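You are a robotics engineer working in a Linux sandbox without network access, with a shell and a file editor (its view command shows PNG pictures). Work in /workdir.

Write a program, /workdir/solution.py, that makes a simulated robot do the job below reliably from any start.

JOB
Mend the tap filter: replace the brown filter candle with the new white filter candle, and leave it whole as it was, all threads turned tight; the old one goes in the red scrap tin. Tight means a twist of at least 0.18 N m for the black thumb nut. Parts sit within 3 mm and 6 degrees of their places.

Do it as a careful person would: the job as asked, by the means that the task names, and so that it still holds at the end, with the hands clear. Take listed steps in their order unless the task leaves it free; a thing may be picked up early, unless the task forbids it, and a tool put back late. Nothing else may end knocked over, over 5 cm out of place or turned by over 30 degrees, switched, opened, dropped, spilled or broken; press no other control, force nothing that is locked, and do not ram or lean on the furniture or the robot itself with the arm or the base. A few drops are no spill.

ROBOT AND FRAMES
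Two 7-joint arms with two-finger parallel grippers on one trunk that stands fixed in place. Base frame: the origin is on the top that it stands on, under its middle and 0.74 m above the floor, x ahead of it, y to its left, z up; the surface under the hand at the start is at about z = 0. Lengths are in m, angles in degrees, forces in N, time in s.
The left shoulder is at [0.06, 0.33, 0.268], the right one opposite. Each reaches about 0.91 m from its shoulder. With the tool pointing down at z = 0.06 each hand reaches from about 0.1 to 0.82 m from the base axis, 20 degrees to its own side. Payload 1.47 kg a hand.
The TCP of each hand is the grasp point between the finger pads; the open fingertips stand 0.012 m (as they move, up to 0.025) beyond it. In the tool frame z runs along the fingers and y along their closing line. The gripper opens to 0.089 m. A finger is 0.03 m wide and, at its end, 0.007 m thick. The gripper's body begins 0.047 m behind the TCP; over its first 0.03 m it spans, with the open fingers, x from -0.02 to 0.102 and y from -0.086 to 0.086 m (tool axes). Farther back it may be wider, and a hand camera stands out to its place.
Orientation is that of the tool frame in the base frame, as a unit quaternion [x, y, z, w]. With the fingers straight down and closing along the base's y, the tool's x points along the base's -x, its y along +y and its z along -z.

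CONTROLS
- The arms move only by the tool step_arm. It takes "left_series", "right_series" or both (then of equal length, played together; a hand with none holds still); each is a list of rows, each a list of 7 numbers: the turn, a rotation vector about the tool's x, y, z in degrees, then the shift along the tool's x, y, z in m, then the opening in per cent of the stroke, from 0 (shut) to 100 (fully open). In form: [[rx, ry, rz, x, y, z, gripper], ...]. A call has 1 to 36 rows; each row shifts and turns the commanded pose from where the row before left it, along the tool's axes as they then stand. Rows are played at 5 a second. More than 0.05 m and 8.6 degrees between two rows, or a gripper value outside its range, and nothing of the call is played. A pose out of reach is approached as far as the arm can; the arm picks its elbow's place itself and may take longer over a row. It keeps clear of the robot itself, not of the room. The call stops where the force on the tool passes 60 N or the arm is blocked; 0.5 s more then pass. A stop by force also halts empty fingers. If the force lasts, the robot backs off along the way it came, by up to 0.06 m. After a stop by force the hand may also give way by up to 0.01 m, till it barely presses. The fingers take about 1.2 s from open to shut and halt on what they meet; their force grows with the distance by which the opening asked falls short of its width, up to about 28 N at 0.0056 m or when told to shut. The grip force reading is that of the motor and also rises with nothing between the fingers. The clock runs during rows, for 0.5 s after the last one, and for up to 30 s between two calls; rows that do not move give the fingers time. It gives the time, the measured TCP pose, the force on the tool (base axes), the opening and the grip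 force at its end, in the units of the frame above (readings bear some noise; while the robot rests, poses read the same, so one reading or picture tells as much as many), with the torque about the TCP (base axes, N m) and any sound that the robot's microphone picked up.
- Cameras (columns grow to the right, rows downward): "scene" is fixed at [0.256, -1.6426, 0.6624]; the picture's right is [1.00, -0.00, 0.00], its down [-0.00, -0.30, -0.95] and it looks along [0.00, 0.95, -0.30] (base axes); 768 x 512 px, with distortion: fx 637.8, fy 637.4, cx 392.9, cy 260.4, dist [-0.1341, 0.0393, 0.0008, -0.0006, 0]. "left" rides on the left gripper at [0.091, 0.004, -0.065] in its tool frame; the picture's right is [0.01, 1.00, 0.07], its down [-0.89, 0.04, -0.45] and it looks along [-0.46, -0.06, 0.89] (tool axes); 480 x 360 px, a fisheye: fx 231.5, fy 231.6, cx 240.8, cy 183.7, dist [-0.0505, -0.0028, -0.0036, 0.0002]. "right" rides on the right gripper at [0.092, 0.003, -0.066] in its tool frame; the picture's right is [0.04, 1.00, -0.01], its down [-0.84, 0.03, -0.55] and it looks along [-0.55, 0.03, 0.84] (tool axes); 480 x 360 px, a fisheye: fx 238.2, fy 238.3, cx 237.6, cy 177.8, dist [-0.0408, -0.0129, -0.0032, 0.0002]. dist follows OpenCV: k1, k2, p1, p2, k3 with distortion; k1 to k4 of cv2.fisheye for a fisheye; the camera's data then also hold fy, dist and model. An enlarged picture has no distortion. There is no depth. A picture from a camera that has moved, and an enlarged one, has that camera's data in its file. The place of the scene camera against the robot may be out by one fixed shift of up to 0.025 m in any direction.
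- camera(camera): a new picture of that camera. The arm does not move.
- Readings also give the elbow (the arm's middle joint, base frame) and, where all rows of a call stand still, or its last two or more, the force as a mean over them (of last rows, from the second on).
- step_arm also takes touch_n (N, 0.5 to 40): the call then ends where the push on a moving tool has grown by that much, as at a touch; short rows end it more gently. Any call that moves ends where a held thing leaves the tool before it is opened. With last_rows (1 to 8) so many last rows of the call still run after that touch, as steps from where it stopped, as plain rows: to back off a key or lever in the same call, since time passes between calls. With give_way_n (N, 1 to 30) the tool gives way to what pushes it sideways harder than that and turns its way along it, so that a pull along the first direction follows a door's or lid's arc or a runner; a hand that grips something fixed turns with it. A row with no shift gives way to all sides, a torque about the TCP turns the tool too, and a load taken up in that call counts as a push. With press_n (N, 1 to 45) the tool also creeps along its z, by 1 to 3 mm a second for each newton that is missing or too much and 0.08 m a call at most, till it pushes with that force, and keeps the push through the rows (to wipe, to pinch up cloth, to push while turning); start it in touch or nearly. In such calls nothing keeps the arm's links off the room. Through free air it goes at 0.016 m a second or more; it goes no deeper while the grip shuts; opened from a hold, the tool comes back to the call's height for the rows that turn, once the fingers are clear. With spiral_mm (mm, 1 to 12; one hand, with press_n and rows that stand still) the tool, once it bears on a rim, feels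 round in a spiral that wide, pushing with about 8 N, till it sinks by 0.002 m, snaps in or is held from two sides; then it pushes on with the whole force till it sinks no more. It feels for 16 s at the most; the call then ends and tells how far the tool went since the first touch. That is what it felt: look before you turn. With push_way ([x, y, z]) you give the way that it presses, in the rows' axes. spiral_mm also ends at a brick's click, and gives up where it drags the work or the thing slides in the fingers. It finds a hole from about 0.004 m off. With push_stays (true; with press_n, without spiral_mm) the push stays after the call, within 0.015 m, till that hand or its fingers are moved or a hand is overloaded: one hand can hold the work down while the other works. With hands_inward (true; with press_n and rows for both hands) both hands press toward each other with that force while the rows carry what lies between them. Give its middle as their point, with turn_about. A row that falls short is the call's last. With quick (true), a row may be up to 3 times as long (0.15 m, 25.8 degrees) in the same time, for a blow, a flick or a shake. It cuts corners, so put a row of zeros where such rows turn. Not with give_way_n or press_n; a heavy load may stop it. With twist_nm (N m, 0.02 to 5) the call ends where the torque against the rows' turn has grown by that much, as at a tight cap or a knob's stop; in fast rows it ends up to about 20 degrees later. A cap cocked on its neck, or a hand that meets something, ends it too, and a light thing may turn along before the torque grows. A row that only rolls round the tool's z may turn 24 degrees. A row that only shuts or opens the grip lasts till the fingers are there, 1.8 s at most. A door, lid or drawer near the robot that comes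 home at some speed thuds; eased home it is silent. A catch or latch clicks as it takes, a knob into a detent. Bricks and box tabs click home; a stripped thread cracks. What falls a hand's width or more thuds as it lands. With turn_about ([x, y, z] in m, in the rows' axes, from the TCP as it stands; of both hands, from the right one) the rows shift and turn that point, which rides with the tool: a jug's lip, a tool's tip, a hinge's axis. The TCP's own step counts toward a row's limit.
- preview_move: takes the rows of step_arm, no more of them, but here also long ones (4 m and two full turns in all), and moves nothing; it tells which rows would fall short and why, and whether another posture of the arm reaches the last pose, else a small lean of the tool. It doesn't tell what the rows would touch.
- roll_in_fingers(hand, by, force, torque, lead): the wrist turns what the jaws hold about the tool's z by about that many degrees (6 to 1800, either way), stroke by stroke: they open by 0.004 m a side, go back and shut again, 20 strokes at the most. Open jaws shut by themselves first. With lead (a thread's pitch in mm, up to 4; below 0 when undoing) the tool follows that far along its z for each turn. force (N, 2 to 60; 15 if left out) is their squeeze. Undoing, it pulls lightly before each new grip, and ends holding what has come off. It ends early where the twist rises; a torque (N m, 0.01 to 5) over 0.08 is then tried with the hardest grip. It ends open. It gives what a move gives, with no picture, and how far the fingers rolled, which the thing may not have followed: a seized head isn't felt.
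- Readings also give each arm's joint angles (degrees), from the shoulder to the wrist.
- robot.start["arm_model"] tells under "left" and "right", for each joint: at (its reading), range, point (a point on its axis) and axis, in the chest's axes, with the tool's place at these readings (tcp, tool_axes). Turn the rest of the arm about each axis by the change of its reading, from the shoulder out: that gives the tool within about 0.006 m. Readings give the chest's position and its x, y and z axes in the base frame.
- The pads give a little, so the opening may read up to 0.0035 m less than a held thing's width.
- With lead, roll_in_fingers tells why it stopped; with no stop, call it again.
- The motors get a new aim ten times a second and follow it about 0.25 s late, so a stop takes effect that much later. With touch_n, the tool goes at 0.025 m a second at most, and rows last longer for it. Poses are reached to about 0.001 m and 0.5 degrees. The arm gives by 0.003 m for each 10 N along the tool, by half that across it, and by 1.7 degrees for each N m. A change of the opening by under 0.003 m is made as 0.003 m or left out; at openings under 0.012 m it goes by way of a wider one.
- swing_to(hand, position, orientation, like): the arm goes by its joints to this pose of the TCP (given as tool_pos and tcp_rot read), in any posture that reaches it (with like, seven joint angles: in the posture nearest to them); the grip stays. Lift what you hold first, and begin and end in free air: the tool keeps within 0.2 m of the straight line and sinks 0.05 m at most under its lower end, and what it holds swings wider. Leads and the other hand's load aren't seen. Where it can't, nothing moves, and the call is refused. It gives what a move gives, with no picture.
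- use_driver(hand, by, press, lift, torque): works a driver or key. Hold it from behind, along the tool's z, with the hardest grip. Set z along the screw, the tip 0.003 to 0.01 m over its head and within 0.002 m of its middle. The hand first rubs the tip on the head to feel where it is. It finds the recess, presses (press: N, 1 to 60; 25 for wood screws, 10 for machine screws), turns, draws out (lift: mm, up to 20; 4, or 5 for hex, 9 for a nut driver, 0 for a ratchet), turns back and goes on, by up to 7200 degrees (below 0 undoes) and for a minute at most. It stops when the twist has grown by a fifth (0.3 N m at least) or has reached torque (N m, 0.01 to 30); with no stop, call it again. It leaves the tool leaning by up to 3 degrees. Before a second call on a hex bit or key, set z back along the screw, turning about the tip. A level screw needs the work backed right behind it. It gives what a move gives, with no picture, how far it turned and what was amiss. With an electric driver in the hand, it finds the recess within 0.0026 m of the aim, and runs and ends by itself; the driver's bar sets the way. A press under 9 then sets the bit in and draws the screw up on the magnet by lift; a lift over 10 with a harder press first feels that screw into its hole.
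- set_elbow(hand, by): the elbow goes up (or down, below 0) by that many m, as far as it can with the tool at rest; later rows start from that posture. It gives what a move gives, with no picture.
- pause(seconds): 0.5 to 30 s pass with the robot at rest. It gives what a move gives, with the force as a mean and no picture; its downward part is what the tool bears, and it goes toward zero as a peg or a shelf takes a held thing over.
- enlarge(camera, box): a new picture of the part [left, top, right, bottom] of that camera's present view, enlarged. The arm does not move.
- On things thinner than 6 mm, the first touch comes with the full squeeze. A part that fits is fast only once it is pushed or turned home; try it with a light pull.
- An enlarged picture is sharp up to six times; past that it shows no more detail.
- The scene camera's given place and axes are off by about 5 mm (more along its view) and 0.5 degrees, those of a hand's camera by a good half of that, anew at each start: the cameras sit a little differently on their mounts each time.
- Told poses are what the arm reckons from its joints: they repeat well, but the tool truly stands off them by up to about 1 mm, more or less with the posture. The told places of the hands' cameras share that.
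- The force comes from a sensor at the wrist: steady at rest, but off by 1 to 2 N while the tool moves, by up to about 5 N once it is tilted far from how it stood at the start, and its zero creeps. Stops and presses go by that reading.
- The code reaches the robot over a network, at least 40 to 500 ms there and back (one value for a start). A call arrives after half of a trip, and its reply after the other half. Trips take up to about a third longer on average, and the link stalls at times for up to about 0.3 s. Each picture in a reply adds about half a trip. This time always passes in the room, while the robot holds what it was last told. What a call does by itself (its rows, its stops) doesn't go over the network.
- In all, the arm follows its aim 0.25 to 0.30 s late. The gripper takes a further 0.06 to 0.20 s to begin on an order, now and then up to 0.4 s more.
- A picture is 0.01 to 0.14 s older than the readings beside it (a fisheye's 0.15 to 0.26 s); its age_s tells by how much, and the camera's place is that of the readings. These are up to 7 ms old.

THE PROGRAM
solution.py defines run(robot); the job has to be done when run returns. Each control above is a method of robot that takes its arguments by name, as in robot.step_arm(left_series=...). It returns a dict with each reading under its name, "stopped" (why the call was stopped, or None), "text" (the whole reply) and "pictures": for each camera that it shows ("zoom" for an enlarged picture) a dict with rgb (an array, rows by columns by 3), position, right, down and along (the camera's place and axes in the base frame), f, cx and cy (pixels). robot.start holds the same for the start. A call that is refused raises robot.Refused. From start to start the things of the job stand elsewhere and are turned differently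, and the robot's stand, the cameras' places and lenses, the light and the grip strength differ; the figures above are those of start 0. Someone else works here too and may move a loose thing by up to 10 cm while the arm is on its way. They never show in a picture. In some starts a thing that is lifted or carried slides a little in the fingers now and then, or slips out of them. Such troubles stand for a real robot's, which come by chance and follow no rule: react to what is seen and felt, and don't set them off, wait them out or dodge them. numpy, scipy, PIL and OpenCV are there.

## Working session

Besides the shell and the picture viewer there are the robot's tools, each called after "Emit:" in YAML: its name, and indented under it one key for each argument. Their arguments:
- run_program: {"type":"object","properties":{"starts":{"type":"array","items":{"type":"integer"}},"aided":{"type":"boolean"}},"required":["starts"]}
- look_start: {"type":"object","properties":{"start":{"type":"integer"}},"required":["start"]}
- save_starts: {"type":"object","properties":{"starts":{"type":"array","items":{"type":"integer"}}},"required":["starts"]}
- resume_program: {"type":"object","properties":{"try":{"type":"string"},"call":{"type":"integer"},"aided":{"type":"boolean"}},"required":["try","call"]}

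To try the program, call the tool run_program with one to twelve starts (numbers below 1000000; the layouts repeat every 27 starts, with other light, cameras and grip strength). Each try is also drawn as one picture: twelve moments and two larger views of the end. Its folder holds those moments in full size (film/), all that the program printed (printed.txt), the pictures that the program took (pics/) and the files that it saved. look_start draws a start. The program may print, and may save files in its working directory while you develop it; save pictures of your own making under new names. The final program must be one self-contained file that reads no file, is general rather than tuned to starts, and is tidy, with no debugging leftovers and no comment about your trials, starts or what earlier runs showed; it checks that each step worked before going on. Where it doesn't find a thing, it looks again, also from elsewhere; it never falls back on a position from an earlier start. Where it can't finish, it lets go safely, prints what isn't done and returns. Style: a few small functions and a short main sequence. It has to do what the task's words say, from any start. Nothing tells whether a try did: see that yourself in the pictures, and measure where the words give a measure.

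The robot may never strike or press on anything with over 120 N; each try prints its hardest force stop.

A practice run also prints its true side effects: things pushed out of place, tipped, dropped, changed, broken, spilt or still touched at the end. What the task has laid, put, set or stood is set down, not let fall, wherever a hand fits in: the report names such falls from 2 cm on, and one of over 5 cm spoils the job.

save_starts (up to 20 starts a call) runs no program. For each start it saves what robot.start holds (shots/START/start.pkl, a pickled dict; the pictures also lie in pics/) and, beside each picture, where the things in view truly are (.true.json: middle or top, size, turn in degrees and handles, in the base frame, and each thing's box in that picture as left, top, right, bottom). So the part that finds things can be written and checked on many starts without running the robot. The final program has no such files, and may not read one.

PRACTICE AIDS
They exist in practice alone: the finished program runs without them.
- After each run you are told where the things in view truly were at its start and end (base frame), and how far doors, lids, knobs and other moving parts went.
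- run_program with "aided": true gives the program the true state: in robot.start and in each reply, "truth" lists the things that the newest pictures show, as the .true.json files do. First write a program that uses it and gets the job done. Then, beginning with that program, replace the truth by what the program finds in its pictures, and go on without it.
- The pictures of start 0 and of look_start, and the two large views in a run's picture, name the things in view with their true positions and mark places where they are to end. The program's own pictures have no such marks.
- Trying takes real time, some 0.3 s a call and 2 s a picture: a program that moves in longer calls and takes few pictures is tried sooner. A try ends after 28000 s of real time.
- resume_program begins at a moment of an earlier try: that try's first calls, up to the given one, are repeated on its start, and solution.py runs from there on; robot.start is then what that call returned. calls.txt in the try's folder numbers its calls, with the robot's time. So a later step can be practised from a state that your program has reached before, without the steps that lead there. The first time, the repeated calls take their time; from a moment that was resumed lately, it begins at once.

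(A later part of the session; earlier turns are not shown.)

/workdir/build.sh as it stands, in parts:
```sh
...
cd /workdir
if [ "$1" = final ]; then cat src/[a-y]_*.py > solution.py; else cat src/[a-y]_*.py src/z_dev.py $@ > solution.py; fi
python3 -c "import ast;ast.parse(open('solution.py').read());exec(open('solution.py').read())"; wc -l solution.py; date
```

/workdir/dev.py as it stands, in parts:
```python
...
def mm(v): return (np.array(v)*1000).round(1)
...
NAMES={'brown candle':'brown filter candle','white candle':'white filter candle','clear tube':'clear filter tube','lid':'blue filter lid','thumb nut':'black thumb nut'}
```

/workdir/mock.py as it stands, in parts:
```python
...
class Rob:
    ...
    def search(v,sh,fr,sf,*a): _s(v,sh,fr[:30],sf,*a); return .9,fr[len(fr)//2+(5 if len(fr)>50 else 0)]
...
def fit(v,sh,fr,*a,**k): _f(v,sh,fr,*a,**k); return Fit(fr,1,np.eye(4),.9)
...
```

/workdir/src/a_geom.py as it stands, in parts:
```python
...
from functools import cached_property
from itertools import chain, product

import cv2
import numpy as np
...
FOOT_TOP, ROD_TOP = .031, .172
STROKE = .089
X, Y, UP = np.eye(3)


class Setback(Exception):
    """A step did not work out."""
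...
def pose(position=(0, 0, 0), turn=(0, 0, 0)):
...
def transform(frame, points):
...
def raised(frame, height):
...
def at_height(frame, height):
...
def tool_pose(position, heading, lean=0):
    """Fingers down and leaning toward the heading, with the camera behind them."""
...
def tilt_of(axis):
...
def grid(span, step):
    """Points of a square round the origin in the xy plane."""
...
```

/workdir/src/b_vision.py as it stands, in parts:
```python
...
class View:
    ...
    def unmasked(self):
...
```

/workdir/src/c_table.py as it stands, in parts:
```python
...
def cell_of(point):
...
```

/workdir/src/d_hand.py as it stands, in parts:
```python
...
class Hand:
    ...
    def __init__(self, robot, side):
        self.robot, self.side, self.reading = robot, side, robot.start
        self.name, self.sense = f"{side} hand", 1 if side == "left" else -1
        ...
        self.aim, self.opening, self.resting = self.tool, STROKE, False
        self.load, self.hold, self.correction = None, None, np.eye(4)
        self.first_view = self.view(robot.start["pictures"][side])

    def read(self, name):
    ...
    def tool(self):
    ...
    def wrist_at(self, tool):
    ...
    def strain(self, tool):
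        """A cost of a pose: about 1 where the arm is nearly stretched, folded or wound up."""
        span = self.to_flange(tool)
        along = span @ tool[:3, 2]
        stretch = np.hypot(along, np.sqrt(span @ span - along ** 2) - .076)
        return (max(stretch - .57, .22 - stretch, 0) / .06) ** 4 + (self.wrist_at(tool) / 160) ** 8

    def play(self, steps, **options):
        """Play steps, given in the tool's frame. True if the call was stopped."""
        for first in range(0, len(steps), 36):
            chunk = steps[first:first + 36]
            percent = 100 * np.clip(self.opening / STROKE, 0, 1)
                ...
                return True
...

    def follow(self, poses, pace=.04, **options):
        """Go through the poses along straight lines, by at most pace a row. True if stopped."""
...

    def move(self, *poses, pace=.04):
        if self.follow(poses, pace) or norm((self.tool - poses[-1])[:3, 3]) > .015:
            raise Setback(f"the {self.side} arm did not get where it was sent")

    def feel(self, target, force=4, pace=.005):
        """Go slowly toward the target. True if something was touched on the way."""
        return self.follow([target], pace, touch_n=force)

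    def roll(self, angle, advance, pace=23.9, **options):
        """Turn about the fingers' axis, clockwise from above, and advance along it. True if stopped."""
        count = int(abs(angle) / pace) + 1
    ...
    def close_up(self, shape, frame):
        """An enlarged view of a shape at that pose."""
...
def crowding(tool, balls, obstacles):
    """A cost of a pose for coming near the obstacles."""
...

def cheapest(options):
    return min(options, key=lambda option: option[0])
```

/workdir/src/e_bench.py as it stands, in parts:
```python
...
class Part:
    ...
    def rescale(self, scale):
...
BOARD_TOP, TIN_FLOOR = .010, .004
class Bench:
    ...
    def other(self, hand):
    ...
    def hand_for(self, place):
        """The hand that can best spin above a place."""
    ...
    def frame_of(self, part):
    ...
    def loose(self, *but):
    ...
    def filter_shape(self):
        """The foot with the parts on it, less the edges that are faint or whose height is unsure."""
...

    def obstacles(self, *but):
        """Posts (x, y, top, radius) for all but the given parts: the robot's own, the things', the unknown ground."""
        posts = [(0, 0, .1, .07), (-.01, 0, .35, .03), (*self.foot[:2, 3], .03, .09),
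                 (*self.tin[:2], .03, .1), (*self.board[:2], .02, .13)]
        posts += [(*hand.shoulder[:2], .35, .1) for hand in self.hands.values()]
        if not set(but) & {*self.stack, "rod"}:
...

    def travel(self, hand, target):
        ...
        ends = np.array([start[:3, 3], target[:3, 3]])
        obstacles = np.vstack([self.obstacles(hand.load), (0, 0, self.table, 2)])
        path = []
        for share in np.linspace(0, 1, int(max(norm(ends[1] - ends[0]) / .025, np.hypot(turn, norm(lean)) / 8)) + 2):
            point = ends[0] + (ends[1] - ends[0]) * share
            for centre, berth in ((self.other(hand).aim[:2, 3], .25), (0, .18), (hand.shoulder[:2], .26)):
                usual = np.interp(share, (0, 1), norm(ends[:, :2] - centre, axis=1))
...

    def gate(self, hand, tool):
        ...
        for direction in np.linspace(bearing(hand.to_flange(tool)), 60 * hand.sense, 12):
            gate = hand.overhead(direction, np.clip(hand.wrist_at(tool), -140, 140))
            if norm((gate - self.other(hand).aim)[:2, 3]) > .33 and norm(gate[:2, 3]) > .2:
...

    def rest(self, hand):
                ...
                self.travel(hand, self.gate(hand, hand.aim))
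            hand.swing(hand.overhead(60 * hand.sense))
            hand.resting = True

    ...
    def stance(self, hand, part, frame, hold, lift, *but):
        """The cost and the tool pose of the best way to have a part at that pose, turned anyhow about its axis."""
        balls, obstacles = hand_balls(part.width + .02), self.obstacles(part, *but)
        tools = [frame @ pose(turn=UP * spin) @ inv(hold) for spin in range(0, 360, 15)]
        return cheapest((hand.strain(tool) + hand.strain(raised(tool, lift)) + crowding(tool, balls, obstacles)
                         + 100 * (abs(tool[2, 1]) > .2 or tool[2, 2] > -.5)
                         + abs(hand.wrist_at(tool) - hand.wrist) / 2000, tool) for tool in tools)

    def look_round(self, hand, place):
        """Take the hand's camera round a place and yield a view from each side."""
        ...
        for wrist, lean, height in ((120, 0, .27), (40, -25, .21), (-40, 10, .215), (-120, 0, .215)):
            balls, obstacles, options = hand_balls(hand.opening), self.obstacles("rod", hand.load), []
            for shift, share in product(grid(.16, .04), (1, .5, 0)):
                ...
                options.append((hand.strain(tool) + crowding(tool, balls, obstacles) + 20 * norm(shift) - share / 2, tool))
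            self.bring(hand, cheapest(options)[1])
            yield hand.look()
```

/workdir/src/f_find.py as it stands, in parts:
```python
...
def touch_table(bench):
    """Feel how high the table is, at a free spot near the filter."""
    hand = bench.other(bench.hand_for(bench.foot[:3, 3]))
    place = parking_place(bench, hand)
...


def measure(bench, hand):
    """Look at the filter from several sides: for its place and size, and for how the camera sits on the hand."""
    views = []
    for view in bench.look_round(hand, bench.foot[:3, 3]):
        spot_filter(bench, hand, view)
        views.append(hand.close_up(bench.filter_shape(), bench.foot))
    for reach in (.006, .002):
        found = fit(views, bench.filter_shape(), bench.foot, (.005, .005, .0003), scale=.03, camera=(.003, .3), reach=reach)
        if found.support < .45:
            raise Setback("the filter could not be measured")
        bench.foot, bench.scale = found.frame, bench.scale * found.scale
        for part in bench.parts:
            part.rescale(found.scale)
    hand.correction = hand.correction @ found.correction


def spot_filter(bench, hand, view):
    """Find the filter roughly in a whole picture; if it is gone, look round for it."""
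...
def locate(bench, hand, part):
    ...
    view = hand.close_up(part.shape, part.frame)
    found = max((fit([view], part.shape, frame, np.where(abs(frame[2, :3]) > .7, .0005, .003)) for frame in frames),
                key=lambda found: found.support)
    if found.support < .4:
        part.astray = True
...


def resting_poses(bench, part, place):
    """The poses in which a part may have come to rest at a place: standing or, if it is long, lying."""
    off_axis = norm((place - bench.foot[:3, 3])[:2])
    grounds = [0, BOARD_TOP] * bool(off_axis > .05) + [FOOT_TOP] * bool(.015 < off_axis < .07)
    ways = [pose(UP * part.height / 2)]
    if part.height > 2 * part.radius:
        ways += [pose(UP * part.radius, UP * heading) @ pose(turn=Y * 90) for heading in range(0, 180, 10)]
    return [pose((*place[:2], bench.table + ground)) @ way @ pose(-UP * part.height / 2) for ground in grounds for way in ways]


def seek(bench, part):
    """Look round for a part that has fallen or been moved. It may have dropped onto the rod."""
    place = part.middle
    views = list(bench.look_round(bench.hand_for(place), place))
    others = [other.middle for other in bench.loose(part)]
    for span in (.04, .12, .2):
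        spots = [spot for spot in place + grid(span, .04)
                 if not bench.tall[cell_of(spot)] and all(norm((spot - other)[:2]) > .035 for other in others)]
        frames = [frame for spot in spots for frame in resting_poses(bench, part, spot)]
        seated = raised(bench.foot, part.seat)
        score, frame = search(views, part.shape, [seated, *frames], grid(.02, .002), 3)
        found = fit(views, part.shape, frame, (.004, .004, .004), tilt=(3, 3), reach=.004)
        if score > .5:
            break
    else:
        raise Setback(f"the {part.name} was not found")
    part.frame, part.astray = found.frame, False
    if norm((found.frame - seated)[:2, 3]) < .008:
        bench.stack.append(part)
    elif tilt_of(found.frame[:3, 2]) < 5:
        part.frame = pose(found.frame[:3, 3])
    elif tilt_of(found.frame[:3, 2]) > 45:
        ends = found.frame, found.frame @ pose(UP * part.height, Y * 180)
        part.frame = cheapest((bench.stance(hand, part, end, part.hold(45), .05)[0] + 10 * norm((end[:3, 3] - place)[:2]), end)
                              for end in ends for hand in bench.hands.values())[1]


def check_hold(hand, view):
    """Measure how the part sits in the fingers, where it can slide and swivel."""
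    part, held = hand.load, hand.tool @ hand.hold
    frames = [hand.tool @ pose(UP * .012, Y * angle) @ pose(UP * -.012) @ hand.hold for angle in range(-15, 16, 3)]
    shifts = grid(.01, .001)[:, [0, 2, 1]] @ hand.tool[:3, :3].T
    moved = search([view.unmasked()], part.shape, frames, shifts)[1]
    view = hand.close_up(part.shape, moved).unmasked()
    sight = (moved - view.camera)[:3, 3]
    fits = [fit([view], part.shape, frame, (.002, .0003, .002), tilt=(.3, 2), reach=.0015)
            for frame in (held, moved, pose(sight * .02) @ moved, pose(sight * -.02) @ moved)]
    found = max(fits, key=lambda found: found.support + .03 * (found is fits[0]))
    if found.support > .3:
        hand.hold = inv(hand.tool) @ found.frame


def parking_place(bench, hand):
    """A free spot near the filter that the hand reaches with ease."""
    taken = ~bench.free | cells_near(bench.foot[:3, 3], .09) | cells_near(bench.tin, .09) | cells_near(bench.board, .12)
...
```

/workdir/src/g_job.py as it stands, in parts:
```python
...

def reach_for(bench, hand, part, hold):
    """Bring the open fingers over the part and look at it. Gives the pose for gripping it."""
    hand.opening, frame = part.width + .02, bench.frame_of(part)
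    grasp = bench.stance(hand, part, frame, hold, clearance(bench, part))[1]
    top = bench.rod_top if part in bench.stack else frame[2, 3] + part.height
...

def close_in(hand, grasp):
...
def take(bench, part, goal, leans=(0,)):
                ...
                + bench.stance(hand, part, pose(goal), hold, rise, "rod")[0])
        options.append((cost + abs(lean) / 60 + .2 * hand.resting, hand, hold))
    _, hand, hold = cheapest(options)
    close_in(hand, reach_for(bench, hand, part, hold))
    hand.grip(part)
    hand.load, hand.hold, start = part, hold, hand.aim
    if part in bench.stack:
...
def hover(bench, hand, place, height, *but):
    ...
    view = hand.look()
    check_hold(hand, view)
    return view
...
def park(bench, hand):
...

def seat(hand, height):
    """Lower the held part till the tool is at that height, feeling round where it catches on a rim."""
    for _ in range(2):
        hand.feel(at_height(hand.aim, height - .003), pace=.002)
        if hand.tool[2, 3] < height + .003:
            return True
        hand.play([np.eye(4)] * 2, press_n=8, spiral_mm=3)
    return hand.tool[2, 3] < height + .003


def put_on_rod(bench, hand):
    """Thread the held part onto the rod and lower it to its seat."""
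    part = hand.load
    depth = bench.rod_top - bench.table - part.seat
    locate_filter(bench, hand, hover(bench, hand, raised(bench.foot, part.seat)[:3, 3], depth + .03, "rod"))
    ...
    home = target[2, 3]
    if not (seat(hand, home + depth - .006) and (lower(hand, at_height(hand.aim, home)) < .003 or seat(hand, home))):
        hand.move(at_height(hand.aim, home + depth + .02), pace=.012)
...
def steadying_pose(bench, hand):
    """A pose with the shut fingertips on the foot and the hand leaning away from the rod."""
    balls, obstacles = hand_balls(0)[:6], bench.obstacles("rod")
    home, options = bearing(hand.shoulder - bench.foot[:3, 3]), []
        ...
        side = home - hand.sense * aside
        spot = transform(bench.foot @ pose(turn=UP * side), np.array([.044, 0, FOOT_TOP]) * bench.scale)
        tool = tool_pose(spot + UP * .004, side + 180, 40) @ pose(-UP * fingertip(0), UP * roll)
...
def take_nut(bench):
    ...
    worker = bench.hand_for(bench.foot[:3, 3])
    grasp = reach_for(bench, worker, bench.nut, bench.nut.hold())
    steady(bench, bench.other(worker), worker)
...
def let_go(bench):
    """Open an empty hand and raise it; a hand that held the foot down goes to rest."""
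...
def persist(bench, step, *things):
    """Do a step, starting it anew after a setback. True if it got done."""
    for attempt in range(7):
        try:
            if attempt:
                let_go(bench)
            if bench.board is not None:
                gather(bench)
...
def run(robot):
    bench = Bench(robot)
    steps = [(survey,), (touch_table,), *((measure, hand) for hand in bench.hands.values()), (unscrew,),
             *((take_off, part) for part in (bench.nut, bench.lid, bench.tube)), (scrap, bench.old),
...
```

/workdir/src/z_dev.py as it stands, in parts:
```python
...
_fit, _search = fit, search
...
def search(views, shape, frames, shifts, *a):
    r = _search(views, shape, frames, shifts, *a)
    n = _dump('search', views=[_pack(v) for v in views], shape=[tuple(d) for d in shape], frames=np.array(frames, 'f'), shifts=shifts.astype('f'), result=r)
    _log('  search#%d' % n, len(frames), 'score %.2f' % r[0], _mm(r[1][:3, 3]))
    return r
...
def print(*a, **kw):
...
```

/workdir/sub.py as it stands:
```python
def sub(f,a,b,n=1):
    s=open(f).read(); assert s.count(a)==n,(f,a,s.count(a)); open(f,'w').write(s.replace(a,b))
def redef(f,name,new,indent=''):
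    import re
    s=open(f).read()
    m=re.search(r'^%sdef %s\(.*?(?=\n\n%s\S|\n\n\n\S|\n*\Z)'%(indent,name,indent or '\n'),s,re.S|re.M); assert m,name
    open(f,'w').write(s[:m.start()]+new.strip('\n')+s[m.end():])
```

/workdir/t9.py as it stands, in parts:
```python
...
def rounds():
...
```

View /workdir/v/a.png

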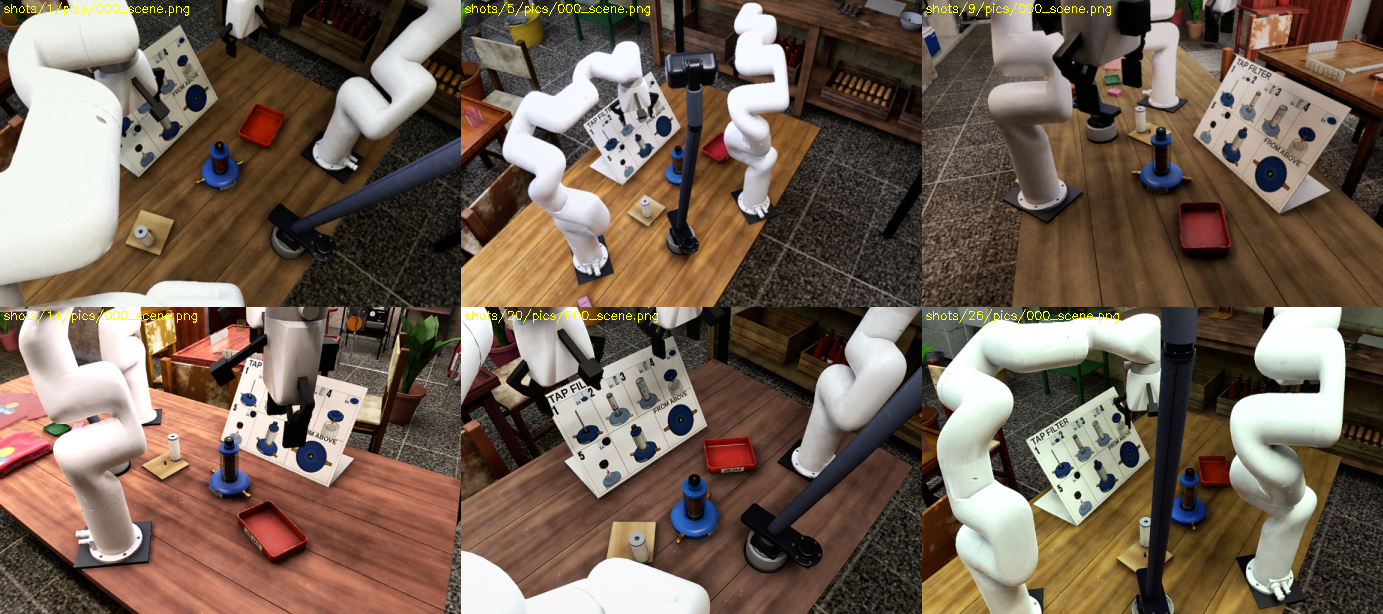

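```bash
cd /workdir && python3 - <<'E'
from sub import *
f='src/d_hand.py'
redef(f,'overhead','''
    def overhead(self, direction, distance, wrist=0):
        """A pose high above the table, at that direction and distance from the shoulder."""
        return tool_pose(transform(pose(self.shoulder, UP * direction), X * distance + UP * .1), direction + 180 + wrist)
''','    ')
sub(f,'''        """A cost of a pose: about 1 where the arm is nearly stretched, folded or wound up."""''','''        """A cost of a pose: about 1 where the arm is nearly stretched, folded or wound up, more where it has failed."""''')
sub(f,'''        return (max(stretch - .57, .22 - stretch, 0) / .06) ** 4 + (self.wrist_at(tool) / 160) ** 8
''','''        return ((max(stretch - .57, .22 - stretch, 0) / .06) ** 4 + (self.wrist_at(tool) / 160) ** 8
                + 5 * sum(norm((tool - missed) * (1, 1, 2, 15)) < 1.1 for missed in self.missed))
''')
sub(f,'''        self.load, self.hold, self.correction = None, None, np.eye(4)
''','''        self.load, self.hold, self.missed = None, None, []
        self.correction, self.measured = np.eye(4), False
''')
redef(f,'move','''
    def move(self, *poses, pace=.04):
        """Go through the poses. If that fails, note it and go back."""
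        path = [self.aim, *poses]
        if self.follow(poses, pace) or norm((self.tool - poses[-1]) * (1, 1, 1, 10)) > .15:
            self.missed.append(poses[-1])
            reached = np.argmin([norm((self.tool - tool) * (1, 1, 1, 10)) for tool in path[:-1]])
            self.follow(path[reached::-1], pace)
            raise Setback(f"the {self.name} did not get where it was sent")
''','    ')
f='src/e_bench.py'
sub(f,'hand.overhead(direction, np.clip','hand.overhead(direction, .28, np.clip')
sub(f,'hand.overhead(60 * hand.sense)','hand.overhead(60 * hand.sense, .42)')
sub(f,'''        posts = [(0, 0, .1, .07), (-.01, 0, .35, .03), (*self.foot''','''        posts = [(0, 0, .1, .07), (-.01, 0, 1, .03), (*self.foot''')
sub(f,"posts += [(*hand.shoulder[:2], .35, .1) for hand in self.hands.values()]","posts += [(*each.shoulder[:2], 1, .09 if each is hand else .12) for each in self.hands.values()]")
sub(f,'def obstacles(self, *but)','def obstacles(self, hand, *but)')
sub(f,"obstacles = np.vstack([self.obstacles(hand.load), (0, 0, self.table, 2)])","obstacles = np.array([(0, 0, self.table, 2), *(post for post in self.obstacles(hand, hand.load) if post[2] < .5)])")
sub(f,"(0, .18), (hand.shoulder[:2], .26)):","(0, .18), *shoulders):")
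sub(f,"        path = []\n","        shoulders, path = [(each.shoulder[:2], .26) for each in self.hands.values()], []\n")
sub(f,'self.obstacles(part, *but)','self.obstacles(hand, part, *but)')
sub(f,'self.obstacles("rod", hand.load)','self.obstacles(hand, "rod", hand.load)')
f='src/f_find.py'
sub(f,'hand = bench.other(bench.hand_for(bench.foot[:3, 3]))','hand = bench.hand_for(bench.foot[:3, 3])')
redef(f,'measure','''
def measure(bench, hand):
    """Look at the filter from several sides: for its place and size, and for how the camera sits on the hand."""
    views = []
    for view in bench.look_round(hand, bench.foot[:3, 3]):
        spot_filter(bench, hand, view)
        views.append(hand.close_up(bench.filter_shape(), bench.foot))
    found = fit(views, bench.filter_shape(), bench.foot, (.005, .005, .0003), camera=(.004, .3), reach=.006,
                scale=.002 if bench.other(hand).measured else .03)
    if found.support < .45:
        raise Setback("the filter could not be measured")
    bench.foot, bench.scale = found.frame, bench.scale * found.scale
    hand.correction, hand.measured = found.correction, True
    for part in bench.parts:
        part.rescale(found.scale)
''')
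sub(f,'found.support < .4:','found.support < .34:')
redef(f,'seek','''
def seek(bench, part):
    """Look round for a part that has fallen or been moved. It may have dropped onto the rod."""
    place, seated = part.middle, raised(bench.foot, part.seat)
    views = list(bench.look_round(bench.hand_for(place), place))
    matches = [search(views, part.shape, [frame], grid(.02, .002), 3)
               for spot in place + grid(.16, .04) for frame in resting_poses(bench, part, spot)]
    matches = [(score, frame) for score, frame in matches if has_room(bench, part, frame)]
    options = []
    for score, frame in [search(views, part.shape, [seated], grid(.002, .001), 3), *sorted(matches, key=first)[-8:]]:
        found = fit(views, part.shape, frame, (.004, .004, .004), tilt=(3, 3), reach=.004)
        options.append((score + found.support, found.frame))
    merit, frame = max(options, key=first)
    if merit < .85:
        raise Setback(f"the {part.name} was not found")
    part.frame, part.astray = frame, False
    if norm((frame - seated)[:2, 3]) < .008:
        bench.stack.append(part)
    elif tilt_of(frame[:3, 2]) < 5:
        part.frame = pose(frame[:3, 3])
    elif tilt_of(frame[:3, 2]) > 45:
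        ends = frame, frame @ pose(UP * part.height, Y * 180)
        part.frame = min(((bench.stance(hand, part, end, part.hold(45), .05)[0] + 10 * norm((end[:3, 3] - place)[:2]), end)
                          for end in ends for hand in bench.hands.values()), key=first)[1]
''')
redef(f,'resting_poses','''
def resting_poses(bench, part, place):
    """The poses in which a part may have come to rest at a place: standing or, if it is long, lying."""
    grounds = [0, BOARD_TOP] + [FOOT_TOP] * int(norm((place - bench.foot[:3, 3])[:2]) < .07)
    ways = [pose(UP * part.height / 2)]
    if part.height > 2 * part.radius:
        ways += [pose(UP * part.radius, UP * heading) @ pose(turn=Y * 90) for heading in range(0, 180, 10)]
    return [pose((*place[:2], bench.table + ground)) @ way @ pose(-UP * part.height / 2) for ground in grounds for way in ways]


def has_room(bench, part, frame):
    """Whether a part can be at that pose, for all the other things."""
    middle = transform(frame, UP * part.height / 2)
    on_foot = middle[2] - bench.table > .025 + (part.height / 2 if frame[2, 2] > .7 else part.radius)
    return (norm((middle - bench.foot[:3, 3])[:2]) > (.02 if on_foot else .07) and not bench.tall[cell_of(middle)]
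            and all(norm((middle - other.middle)[:2]) > other.radius + .01 for other in bench.loose(part)))
''')
redef(f,'check_hold','''
def check_hold(hand, view):
    """Measure how the part sits in the fingers: about as it was taken, or slid and swivelled."""
    part, held = hand.load, hand.tool @ hand.hold
    frames = [hand.tool @ pose(UP * .012, Y * angle) @ pose(UP * -.012) @ hand.hold for angle in range(-15, 16, 3)]
    shifts = grid(.012, .001)[:, [0, 2, 1]] @ hand.tool[:3, :3].T
    moved = search([view.unmasked()], part.shape, frames, shifts)[1]
    view = hand.close_up(part.shape, moved).unmasked()
    sight = (moved - view.camera)[:3, 3]
    kept = best_fit(view, part.shape, [held @ pose(X * shift) for shift in (0, -.002, .002)],
                    (.002, .0003, .001), tilt=(.1, .2), reach=.0015)
    slid = best_fit(view, part.shape, [pose(sight * share) @ moved for share in (0, -.02, .02)],
                    (.002, .0003, .002), tilt=(.3, 2), reach=.0015)
    found = slid if slid.support > kept.support + .08 else kept
    if found.support > .3:
        hand.hold = inv(hand.tool) @ found.frame
''')
sub(f,'''    found = max((fit([view], part.shape, frame, np.where(abs(frame[2, :3]) > .7, .0005, .003)) for frame in frames),
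                key=lambda found: found.support)
''','''    found = best_fit(view, part.shape, frames, np.where(abs(part.frame[2, :3]) > .7, .0008, .003))
''')
open('src/b_vision.py','a').write('''
def best_fit(view, shape, frames, shift, **doubts):
    return max((fit([view], shape, frame, shift, **doubts) for frame in frames), key=lambda found: found.support)

''')
f='src/g_job.py'
redef(f,'seat','''
def seat(hand, height):
    """Lower the held part slowly till the tool is at that height, feeling round where it catches on a rim."""
    for _ in range(6):
        before = hand.tool[2, 3]
        hand.feel(at_height(hand.aim, height - .004), 5, .002)
        if hand.tool[2, 3] < height + .0035:
            return True
        if hand.tool[2, 3] > before - .001:
            hand.play([np.eye(4)] * 2, press_n=8, spiral_mm=3)
            if hand.tool[2, 3] > before - .003:
                break
    return False
''')
sub(f,'seat(hand, home + depth - .006)','seat(hand, home + depth - .008)')
sub(f,'bench.obstacles("rod")','bench.obstacles(hand, "rod")')
sub(f,'np.array([.044, 0','np.array([.041, 0')
sub(f,'''    hand.opening, frame = part.width + .02, bench.frame_of(part)
''','''    if not hand.measured:
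        measure(bench, hand)
    hand.opening, frame, hold = part.width + .02, bench.frame_of(part), part.hold(lean)
''')
sub(f,'def reach_for(bench, hand, part, hold)','def reach_for(bench, hand, part, lean=0)')
sub(f,'reach_for(bench, worker, bench.nut, bench.nut.hold())','reach_for(bench, worker, bench.nut)')
sub(f,'''+ .2 * hand.resting, hand, hold))
    _, hand, hold = cheapest(options)
    close_in(hand, reach_for(bench, hand, part, hold))''','''+ .2 * hand.resting - .2 * hand.measured, hand, lean))
    _, hand, lean = cheapest(options)
    close_in(hand, reach_for(bench, hand, part, lean))''')
sub(f,'hand.load, hand.hold, start = part, hold, hand.aim','hand.load, hand.hold, start = part, part.hold(lean), hand.aim')
sub(f,' *((measure, hand) for hand in bench.hands.values()),','')
sub(f,'''    for attempt in range(7):
        try:
            if attempt:
                let_go(bench)
''','''    for attempt in range(10):
        try:
            if attempt:
                let_go(bench)
            if attempt and attempt % 3 == 0:
                unload(bench)
''')
redef(f,'finish','''
def unload(bench):
    for hand in bench.hands.values():
        if hand.load:
            park(bench, hand)


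def finish(bench):
    """Set down what is still held and take the hands away."""
    unload(bench)
    for hand in bench.hands.values():
        bench.rest(hand)
''')
import re
sub('src/d_hand.py','''

def cheapest(options):
    return min(options, key=lambda option: option[0])
''','')
sub('src/a_geom.py','X, Y, UP = np.eye(3)\n','X, Y, UP = np.eye(3)\nfirst = itemgetter(0)\n')
sub('src/a_geom.py','import chain, product\n','import chain, product\nfrom operator import itemgetter\n')
for g in ('src/e_bench.py','src/g_job.py'):
    s=open(g).read().replace('cheapest(options)','min(options, key=first)'); open(g,'w').write(s)
sub('src/e_bench.py','''        return cheapest((hand.strain(tool) + hand.strain(raised(tool, lift)) + crowding(tool, balls, obstacles)
                         + 100 * (abs(tool[2, 1]) > .2 or tool[2, 2] > -.5)
                         + abs(hand.wrist_at(tool) - hand.wrist) / 2000, tool) for tool in tools)''','''        return min(((hand.strain(tool) + hand.strain(raised(tool, lift)) + crowding(tool, balls, obstacles)
                     + 100 * (abs(tool[2, 1]) > .2 or tool[2, 2] > -.5)
                     + abs(hand.wrist_at(tool) - hand.wrist) / 2000, tool) for tool in tools), key=first)''')
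sub('src/d_hand.py','''        for first in range(0, len(steps), 36):
            chunk = steps[first:first + 36]''','''        for done in range(0, len(steps), 36):
            chunk = steps[done:done + 36]''')
f='src/z_dev.py'
sub(f,"""    r = _search(views, shape, frames, shifts, *a)
""","""    r = _search(views, shape, frames, shifts, *a)
    if a and len(shifts) > 100: return r
""")
E
cat > t10.py <<'E'
from t9 import *
rng=np.random.default_rng(0)
for s,b,views,T in rounds():
    b.look_round=lambda *a:views; out=[]
    for p in (b.tube,b.lid,b.nut):
        keep=p.frame; a=rng.uniform(0,6.3); p.frame=pose((.1*np.cos(a),.1*np.sin(a),0))@keep; t=time.time()
        try: seek(b,p); out.append(f'{mm(p.middle-T[NAMES[p.name]]["centre"])} tilt {tilt_of(p.frame[:3,2]):.0f} {time.time()-t:.0f}s')
        except Setback as e: out.append(str(e))
        p.frame=keep; b.stack=[b.old]
    print(s,*out,sep=' | ',flush=True)
E
./build.sh src/zz_tmp.py; python3 mock.py; grep -A14 CRASH /tmp/m/log.txt | tail -12; time python3 t10.py
```

```text
1250 solution.py
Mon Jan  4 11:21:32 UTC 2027
Setback: the clear tube left the fingers.
Setback: the brown candle left the fingers.
Setback: the lid left the fingers.
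1 | [ 0.4 -0.7 -1.3] tilt 0 30s | [ 0.6 -0.3 -1. ] tilt 0 2s | [-3.1  6.7 10.3] tilt 0 1s
3 | [-0.3  0.1  0.1] tilt 0 32s | [-1.2  0.4 -1.7] tilt 0 2s | [-0.3  0.7 -0. ] tilt 0 1s
7 | [ 0.5  0.2 -1. ] tilt 0 32s | [-0.6 -0.1 -0.8] tilt 0 2s | [-1.1 -1.3 -0.9] tilt 0 1s
12 | [-0.7  0.4 -1.8] tilt 0 33s | [-0.4  6.2  0.7] tilt 0 2s | [ 0.1  2.  -0.2] tilt 0 1s
15 | [-0.9 -0.6 -1.5] tilt 0 32s | [-1.7  1.2 -2.5] tilt 0 2s | [-2.2 -1.1 -1.6] tilt 0 1s
16 | [-0.3  0.7 -0.7] tilt 0 35s | [-0.6  0.7 -0.5] tilt 0 2s | [-0.7  0.8 -0.9] tilt 0 1s
18 | [-0.3  0.2 -2.6] tilt 0 34s | [ 0.9  0.1 -1.5] tilt 0 2s | [ 0.8  0.4 -3. ] tilt 0 1s
23 | [0.7 1.1 0.2] tilt 0 34s | [-0.8 -0.1 -4. ] tilt 0 2s | [-0.4  2.7 -2. ] tilt 0 1s
25 | [ 0.8 -0.4 -1.1] tilt 0 31s | [-0.6 -1.5 -2. ] tilt 0 2s | [-1.3  0.7 -0.1] tilt 0 1s
real	5m24.920s
user	5m24.499s
sys	0m0.111s
```

```bash
cd /workdir && ls && wc -l src/* && cat src/a_geom.py src/b_vision.py src/c_table.py
```

```text
body.py
build.sh
dev.py
kin.py
lg.sh
lib0.py
meas.py
mock.py
montage.py
pics
runs
shots
show_truth.py
solution.py
src
start0
stats.py
sub.py
t1.py
t10.py
t2.py
t3.py
t4.py
t5.py
t6.py
t7.py
t8.py
t9.py
v
  111 src/a_geom.py
  183 src/b_vision.py
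   46 src/c_table.py
  160 src/d_hand.py
  170 src/e_bench.py
  179 src/f_find.py
  284 src/g_job.py
  105 src/z_dev.py
   12 src/zz_tmp.py
 1250 total
"""Mend the tap filter: take it apart, scrap the brown candle, build it up with the white one.

All parts of the filter are turned shapes on one rod. They are found and measured by laying
their outlines over the pictures of the hand cameras. Poses are 4 x 4 matrices in the base
frame, lengths are in m and angles in degrees.
"""
from collections import namedtuple
from copy import copy
from functools import cached_property
from itertools import chain, product
from operator import itemgetter

import cv2
import numpy as np
from numpy.linalg import inv, norm
from scipy import ndimage
from scipy.spatial.transform import Rotation

# A shape is a list of drums round one axis. A solid drum hides what lies behind it; of its
# edges, those named are looked for: t(op), b(ottom), s(ides). The true scale is measured.
Drum = namedtuple("Drum", "radius low high edges solid", defaults=("tbs", True))
FOOT = [Drum(.0624, .004, .018), Drum(.052, .018, .031, ""), Drum(.0232, .031, .036, "b"),
        Drum(.004, .037, .170, "s"), Drum(.0032, .170, .172, "t")]
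CANDLE = [Drum(.0177, 0, .091), Drum(.0061, .091, .091, "t", False)]
TUBE = [Drum(.028, 0, .1035, solid=False), Drum(.0239, 0, .1035, solid=False)]
LID = [Drum(.023, 0, .0067, "b"), Drum(.029, .0067, .014), Drum(.0155, .014, .0243),
       Drum(.0049, .0243, .0243, "t", False)]
NUT = [Drum(.01, 0, .0044, "b"), Drum(.0133, .0044, .0153, "bs"), Drum(.0127, .0153, .0163, "t"),
       Drum(.0051, .0163, .0163, "t", False)]
FOOT_TOP, ROD_TOP = .031, .172

STROKE = .089
X, Y, UP = np.eye(3)
first = itemgetter(0)


class Setback(Exception):
    """A step did not work out."""


# ---------------------------------------------------------------- geometry

def pose(position=(0, 0, 0), turn=(0, 0, 0)):
    result = np.eye(4)
    result[:3, :3] = Rotation.from_rotvec(turn, degrees=True).as_matrix()
    result[:3, 3] = position
    return result


def turn_of(frame):
    return Rotation.from_matrix(frame[:3, :3]).as_rotvec(degrees=True)


def part_of(step, share):
    return pose(step[:3, 3] * share, turn_of(step) * share)


def transform(frame, points):
    return points @ frame[:3, :3].T + frame[:3, 3]


def raised(frame, height):
    return pose(UP * height) @ frame


def at_height(frame, height):
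    return raised(frame, height - frame[2, 3])


def tool_pose(position, heading, lean=0):
    """Fingers down and leaning toward the heading, with the camera behind them."""
    return pose(position, UP * heading) @ pose(turn=Y * (180 - lean))


def bearing(vector):
    return np.degrees(np.arctan2(vector[1], vector[0]))


def heading_of(tool):
    return bearing(tool[:3, 1]) - 90


def tilt_of(axis):
    return np.degrees(np.arccos(np.clip(axis[2], -1, 1)))


def wrapped(angle):
    return (angle + 180) % 360 - 180


def grid(span, step):
    """Points of a square round the origin in the xy plane."""
    line = np.arange(-round(span / step), round(span / step) + 1) * step
    return np.array([(x, y, 0) for x in line for y in line])


def sized(shape, scale, lift=0):
    return [drum._replace(radius=drum.radius * scale, low=drum.low * scale + lift, high=drum.high * scale + lift)
            for drum in shape]


def inside(points, drum):
    x, y, z = np.moveaxis(points, -1, 0)
    return (np.hypot(x, y) < drum.radius - 1e-4) & (z > drum.low) & (z < drum.high)


def fingertip(opening):
    """How far the fingertips stand beyond the TCP; they swing on links of 55 mm."""
    return np.sqrt(.055 ** 2 - (opening / 2 - .009) ** 2) - .030


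# ---------------------------------------------------------------- seeing

class View:
    """A picture of a hand camera. in_front lists drums (pose, radius, height) that hide parts of it."""

    def __init__(self, picture, tool, opening, correction, in_front=()):
        self.picture, self.tool, self.opening, self.in_front = picture, tool, opening, in_front
        told = pose(picture["position"])
        told[:3, :3] = np.transpose([picture["right"], picture["down"], picture["along"]])
        self.camera = told @ correction
        self.size = np.array(picture["rgb"].shape[1::-1])

    def unmasked(self):
        view = copy(self)
        view.in_front = ()
        return view

    def project(self, points, nudge=np.eye(4)):
        lens = self.picture
        local = transform(inv(self.camera @ nudge), points)
        if lens.get("model") == "fisheye":
            off_axis = norm(local[..., :2], axis=-1) + 1e-9
            angle = np.minimum(np.arctan2(off_axis, local[..., 2]), 1.4)
            gain = angle * np.polyval([*lens["dist"][::-1], 1], angle ** 2) / off_axis
        else:
            gain = 1 / np.maximum(local[..., 2], 1e-3)
        focus = lens["f"], lens.get("fy", lens["f"])
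        return local[..., :2] * gain[..., None] * focus + (lens["cx"], lens["cy"])

    def sample(self, image, pixels):
        return cv2.remap(image, pixels.astype(np.float32), None, cv2.INTER_LINEAR)

    def normals(self, points, tangents):
        along = self.project(points + tangents * 1e-4) - self.project(points)
        return along[:, ::-1] * (1, -1) / norm(along, axis=1, keepdims=True)

    def unhidden(self, points):
        """Which points the hand's fingers, its body and what it holds leave in sight."""
        eye = self.camera[:3, 3]
        length = norm(points - eye, axis=-1, keepdims=True)
        rays = eye + (points - eye)[..., None, :] * np.minimum(np.arange(.05, .22, .006) / length, 1)[..., None]
        x, y, z = np.moveaxis(transform(inv(self.tool), rays), -1, 0)
        out, back = abs(y) - self.opening / 2, fingertip(self.opening) + .001 - z
        hidden = (abs(x) < .017) & (back > 0) & (out > -.0005) & (out < .008 + back / 3)
        hidden |= (abs(x) < .04) & (z < -.045)
        for frame, radius, height in self.in_front:
            hidden |= inside(transform(inv(frame), rays), Drum(radius + .002, -.002, height))
        return ~hidden.any(axis=-1)

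    @cached_property
    def slopes(self):
        """Colour gradients, rows x columns x 6, in units of the picture's usual gradient."""
        tone = cv2.GaussianBlur(np.sqrt(self.picture["rgb"].astype(np.float32) + 10), (0, 0), 1.0)
        tone += 1.5 * (tone - tone.mean(axis=2, keepdims=True))
        both = np.dstack([cv2.Sobel(tone, -1, 1, 0), cv2.Sobel(tone, -1, 0, 1)])
        return both / max(np.median(norm(both, axis=2)), .5)

    @cached_property
    def edge_maps(self):
        """For eight directions of the normal, how surely (0 to 1) such an edge passes near a pixel."""
        power = (self.slopes ** 2).sum(axis=2) + 1e-6
        maps = []
        for angle in np.arange(8) * np.pi / 8:
            across = self.slopes[..., :3] * np.cos(angle) + self.slopes[..., 3:] * np.sin(angle)
            sure = ((across ** 2).sum(axis=2) / power) ** 4 * power / (power + 6)
            maps.append(cv2.GaussianBlur(cv2.dilate(sure, np.ones((3, 3))), (0, 0), 1.0))
        return np.pad(np.array(maps)[:, 1:-1, 1:-1], ((0, 0), (1, 1), (1, 1)))


def outline(shape, frame, view, spacing):
    """Points and tangents, in the shape's own frame, of the edges that the view can show."""
    eye = transform(inv(frame), view.camera[:3, 3])
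    points, tangents = [], []
    for drum in shape:
        count = int(np.clip(2 * np.pi * drum.radius, .06, .25) / spacing)
        angles = np.linspace(0, 2 * np.pi, count, endpoint=False)
        spokes = np.c_[np.cos(angles), np.sin(angles), 0 * angles]
        for edge, height in (("t", drum.high), ("b", drum.low)):
            if edge in drum.edges:
                points.append(spokes * drum.radius + UP * height)
                tangents.append(spokes[:, [1, 0, 2]] * (-1, 1, 0))
        if "s" in drum.edges and norm(eye[:2]) > 1.5 * drum.radius:
            heights = np.arange(drum.low + spacing, drum.high - spacing, 2 * spacing)
            for side in (-1, 1):
                angle = np.arctan2(eye[1], eye[0]) + side * np.arccos(drum.radius / norm(eye[:2]))
                points.append(np.outer(heights, UP) + (X * np.cos(angle) + Y * np.sin(angle)) * drum.radius)
                tangents.append(np.tile(UP, (len(heights), 1)))
    points, tangents = np.vstack(points), np.vstack(tangents)
    sight = (eye - points) / norm(eye - points, axis=1, keepdims=True)
    rays = points[:, None] + sight[:, None] * np.r_[.001, .002, np.arange(.004, .17, .003)][:, None]
    seen = view.unhidden(transform(frame, points))
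    for drum in shape:
        if drum.solid:
            seen &= ~inside(rays, drum).any(axis=1)
    return points[seen], tangents[seen]


def match(view, shape, frame, shifts):
    """How well (0 to 1) the shape's outline lies on edges, for each small shift of its pose."""
    points, tangents = outline(shape, frame, view, .004)
    if len(points) < 20:
        return np.zeros(len(shifts))
    points, tangents = transform(frame, points), tangents @ frame[:3, :3].T
    direction = np.round(bearing(view.normals(points, tangents).T) / 22.5).astype(int) % 8
    rates = np.array([view.project(points + axis * .005) - view.project(points - axis * .005)
                      for axis in np.eye(3)]) / .01
    pixels = view.project(points) + np.tensordot(shifts, rates, 1)
    pixels = np.clip(np.round(pixels).astype(int), 0, view.size - 1)
    return view.edge_maps[direction, pixels[..., 1], pixels[..., 0]].mean(axis=1)


def search(views, shape, frames, shifts, count=2):
    """The score and the pose of the best match among the shifted frames; so many of the best views count."""
    best = 0, frames[0]
    for frame in frames:
        scores = np.sort([match(view, shape, frame, shifts) for view in views], axis=0)[-count:].mean(axis=0)
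        if scores.max() > best[0]:
            best = scores.max(), pose(shifts[scores.argmax()]) @ frame
    return best


def nearest_edges(view, points, tangents, reach):
    """For outline points: the edge pixels found within reach of them, the normals and the strengths."""
    pixels, normals = view.project(points), view.normals(points, tangents)
    width = max(2.5, reach * view.picture["f"] / norm(points.mean(axis=0) - view.camera[:3, 3]))
    offsets = np.linspace(-1.5, 1.5, 61) * width
    slopes = view.sample(view.slopes, pixels[:, None] + normals[:, None] * offsets[:, None])
    slopes = slopes.reshape(len(points), -1, 2, 3)
    across = norm(np.einsum("pojc,pj->poc", slopes, normals), axis=2)
    strength = across * (across / (norm(slopes, axis=(2, 3)) + 1e-6)) ** 4
    peaks = (across >= np.roll(across, 1, axis=1)) & (across > np.roll(across, -1, axis=1))
    peaks[:, [0, -1]] = False
    chosen = (peaks * strength / (strength + 6) * np.exp(-(offsets / width) ** 2 / 2)).argmax(axis=1)
    return pixels + normals * offsets[chosen, None], normals, (peaks * strength)[np.arange(len(points)), chosen]


Fit = namedtuple("Fit", "frame scale correction support")


def fit(views, shape, frame, shift, tilt=(0, 0), scale=0, camera=(0, 0), reach=.003):
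    """Draw a shape's outline onto the edges in the views.

    shift and tilt (along and about the shape's axes), scale and camera (its shift and turn on the
    hand) tell how far each may be off. support is the share of the outline that lies on edges.
    """
    doubt = np.r_[shift, tilt, scale, [camera[0]] * 3, [camera[1]] * 3]

    def unpack(guess):
        values = guess * doubt
        return frame @ pose(values[:3], (*values[3:5], 0)), 1 + values[5], pose(values[6:9], values[9:])

    def misses(guess, edges):
        placed, size, nudge = unpack(guess)
        return np.concatenate([((view.project(transform(placed, points * size), nudge) - pixels) * normals).sum(axis=1)
                               for view, points, pixels, normals, _ in edges])

    guess = np.zeros(12)
    outlines = [(view, *outline(shape, frame, view, .0015)) for view in views]
    outlines = [entry for entry in outlines if len(entry[1]) > 20]
    if not outlines:
        return Fit(*unpack(guess), 0)
    for width in np.geomspace(reach, .0005, 7):
        placed, size, nudge = unpack(guess)
        edges = []
        for view, points, tangents in outlines:
            apparent = view.camera @ inv(view.camera @ nudge) @ placed
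            edges.append((view, points, *nearest_edges(
                view, transform(apparent, points * size), tangents @ apparent[:3, :3].T, width)))
        strength = np.concatenate([entry[4] for entry in edges])
        miss = misses(guess, edges)
        rates = np.transpose([(misses(guess + step, edges) - miss) / .01 for step in np.eye(12) * .01])
        for _ in range(5):
            weight = .2 * strength ** 2 / (strength ** 2 + 9) / (1 + (miss * .0006 / width) ** 2) ** 2
            step = -np.linalg.solve(rates.T * weight @ rates + np.eye(12), rates.T @ (weight * miss) + guess)
            guess, miss = guess + step, miss + rates @ step
    shown = np.concatenate([((pixels > 0) & (pixels < view.size)).all(axis=1) for view, _, pixels, _, _ in edges])
    return Fit(*unpack(guess), ((abs(miss) < 1.5) & (strength > 1.5)).sum() / max(shown.sum(), len(shown) / 2))



def best_fit(view, shape, frames, shift, **doubts):
    return max((fit([view], shape, frame, shift, **doubts) for frame in frames), key=lambda found: found.support)


CELL = .005
CELLS = np.stack(np.meshgrid(np.arange(0, 1, CELL), np.arange(-.7, .55, CELL), [0.], indexing="ij"), -1)[:, :, 0]


def table_colours(view, height):
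    """Masks over CELLS, taken at that height: in sight, like the table's wood, reddish, and deep red."""
    points = CELLS + UP * height
    rgb = view.sample(cv2.GaussianBlur(view.picture["rgb"], (0, 0), 1.2), view.project(points))
    seen = view.unhidden(points) & (rgb.max(axis=2) > 14)
    red_green, green_blue = np.moveaxis(-np.diff(np.log(rgb + 8.), axis=2), 2, 0)
    hue, depth = bearing((red_green, green_blue)), np.hypot(red_green, green_blue)
    steep = norm(points[..., :2] - view.camera[:2, 3], axis=2) < 1.5 * view.camera[2, 3]
    warm = seen & steep & (red_green > .12) & (red_green < .8) & (green_blue > -.05)
    wood = seen & warm.any()
    if warm.any():
        wood &= (abs(hue - np.median(hue[warm])) < 12) & (abs(depth / np.median(depth[warm]) - 1) < .5)
    reddish = seen & ~wood & (red_green > .12) & (hue < 38)
    return seen, wood & steep, reddish, reddish & (red_green > .7)


def find_tin(view, table):
    """The middle of the red patch that has the size and shape of the scrap tin, or None. Its floor may glare."""
    _, _, reddish, red = table_colours(view, table + .02)
    filled = ndimage.binary_fill_holes(ndimage.binary_closing(reddish, iterations=2))
    patches, count = ndimage.label(ndimage.binary_opening(filled, iterations=2))
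    for patch in (patches == index + 1 for index in range(count)):
        middle, sides, _ = cv2.minAreaRect(CELLS[patch][:, :2].astype(np.float32))
        if (.092 < min(sides) < .14 and .13 < max(sides) < .185 and red[patch].mean() > .1
                and patch.sum() * CELL ** 2 > .85 * np.prod(sides)):
            return np.array([*middle, 0])
    return None


def distance_to(mask):
    return ndimage.distance_transform_edt(~mask) * CELL


def cell_of(point):
    index = np.round((point[:2] - CELLS[0, 0, :2]) / CELL).astype(int)
    return tuple(np.clip(index, 0, np.array(CELLS.shape[:2]) - 1))


def cells_near(point, radius):
    return norm(CELLS[..., :2] - point[:2], axis=2) < radius
```

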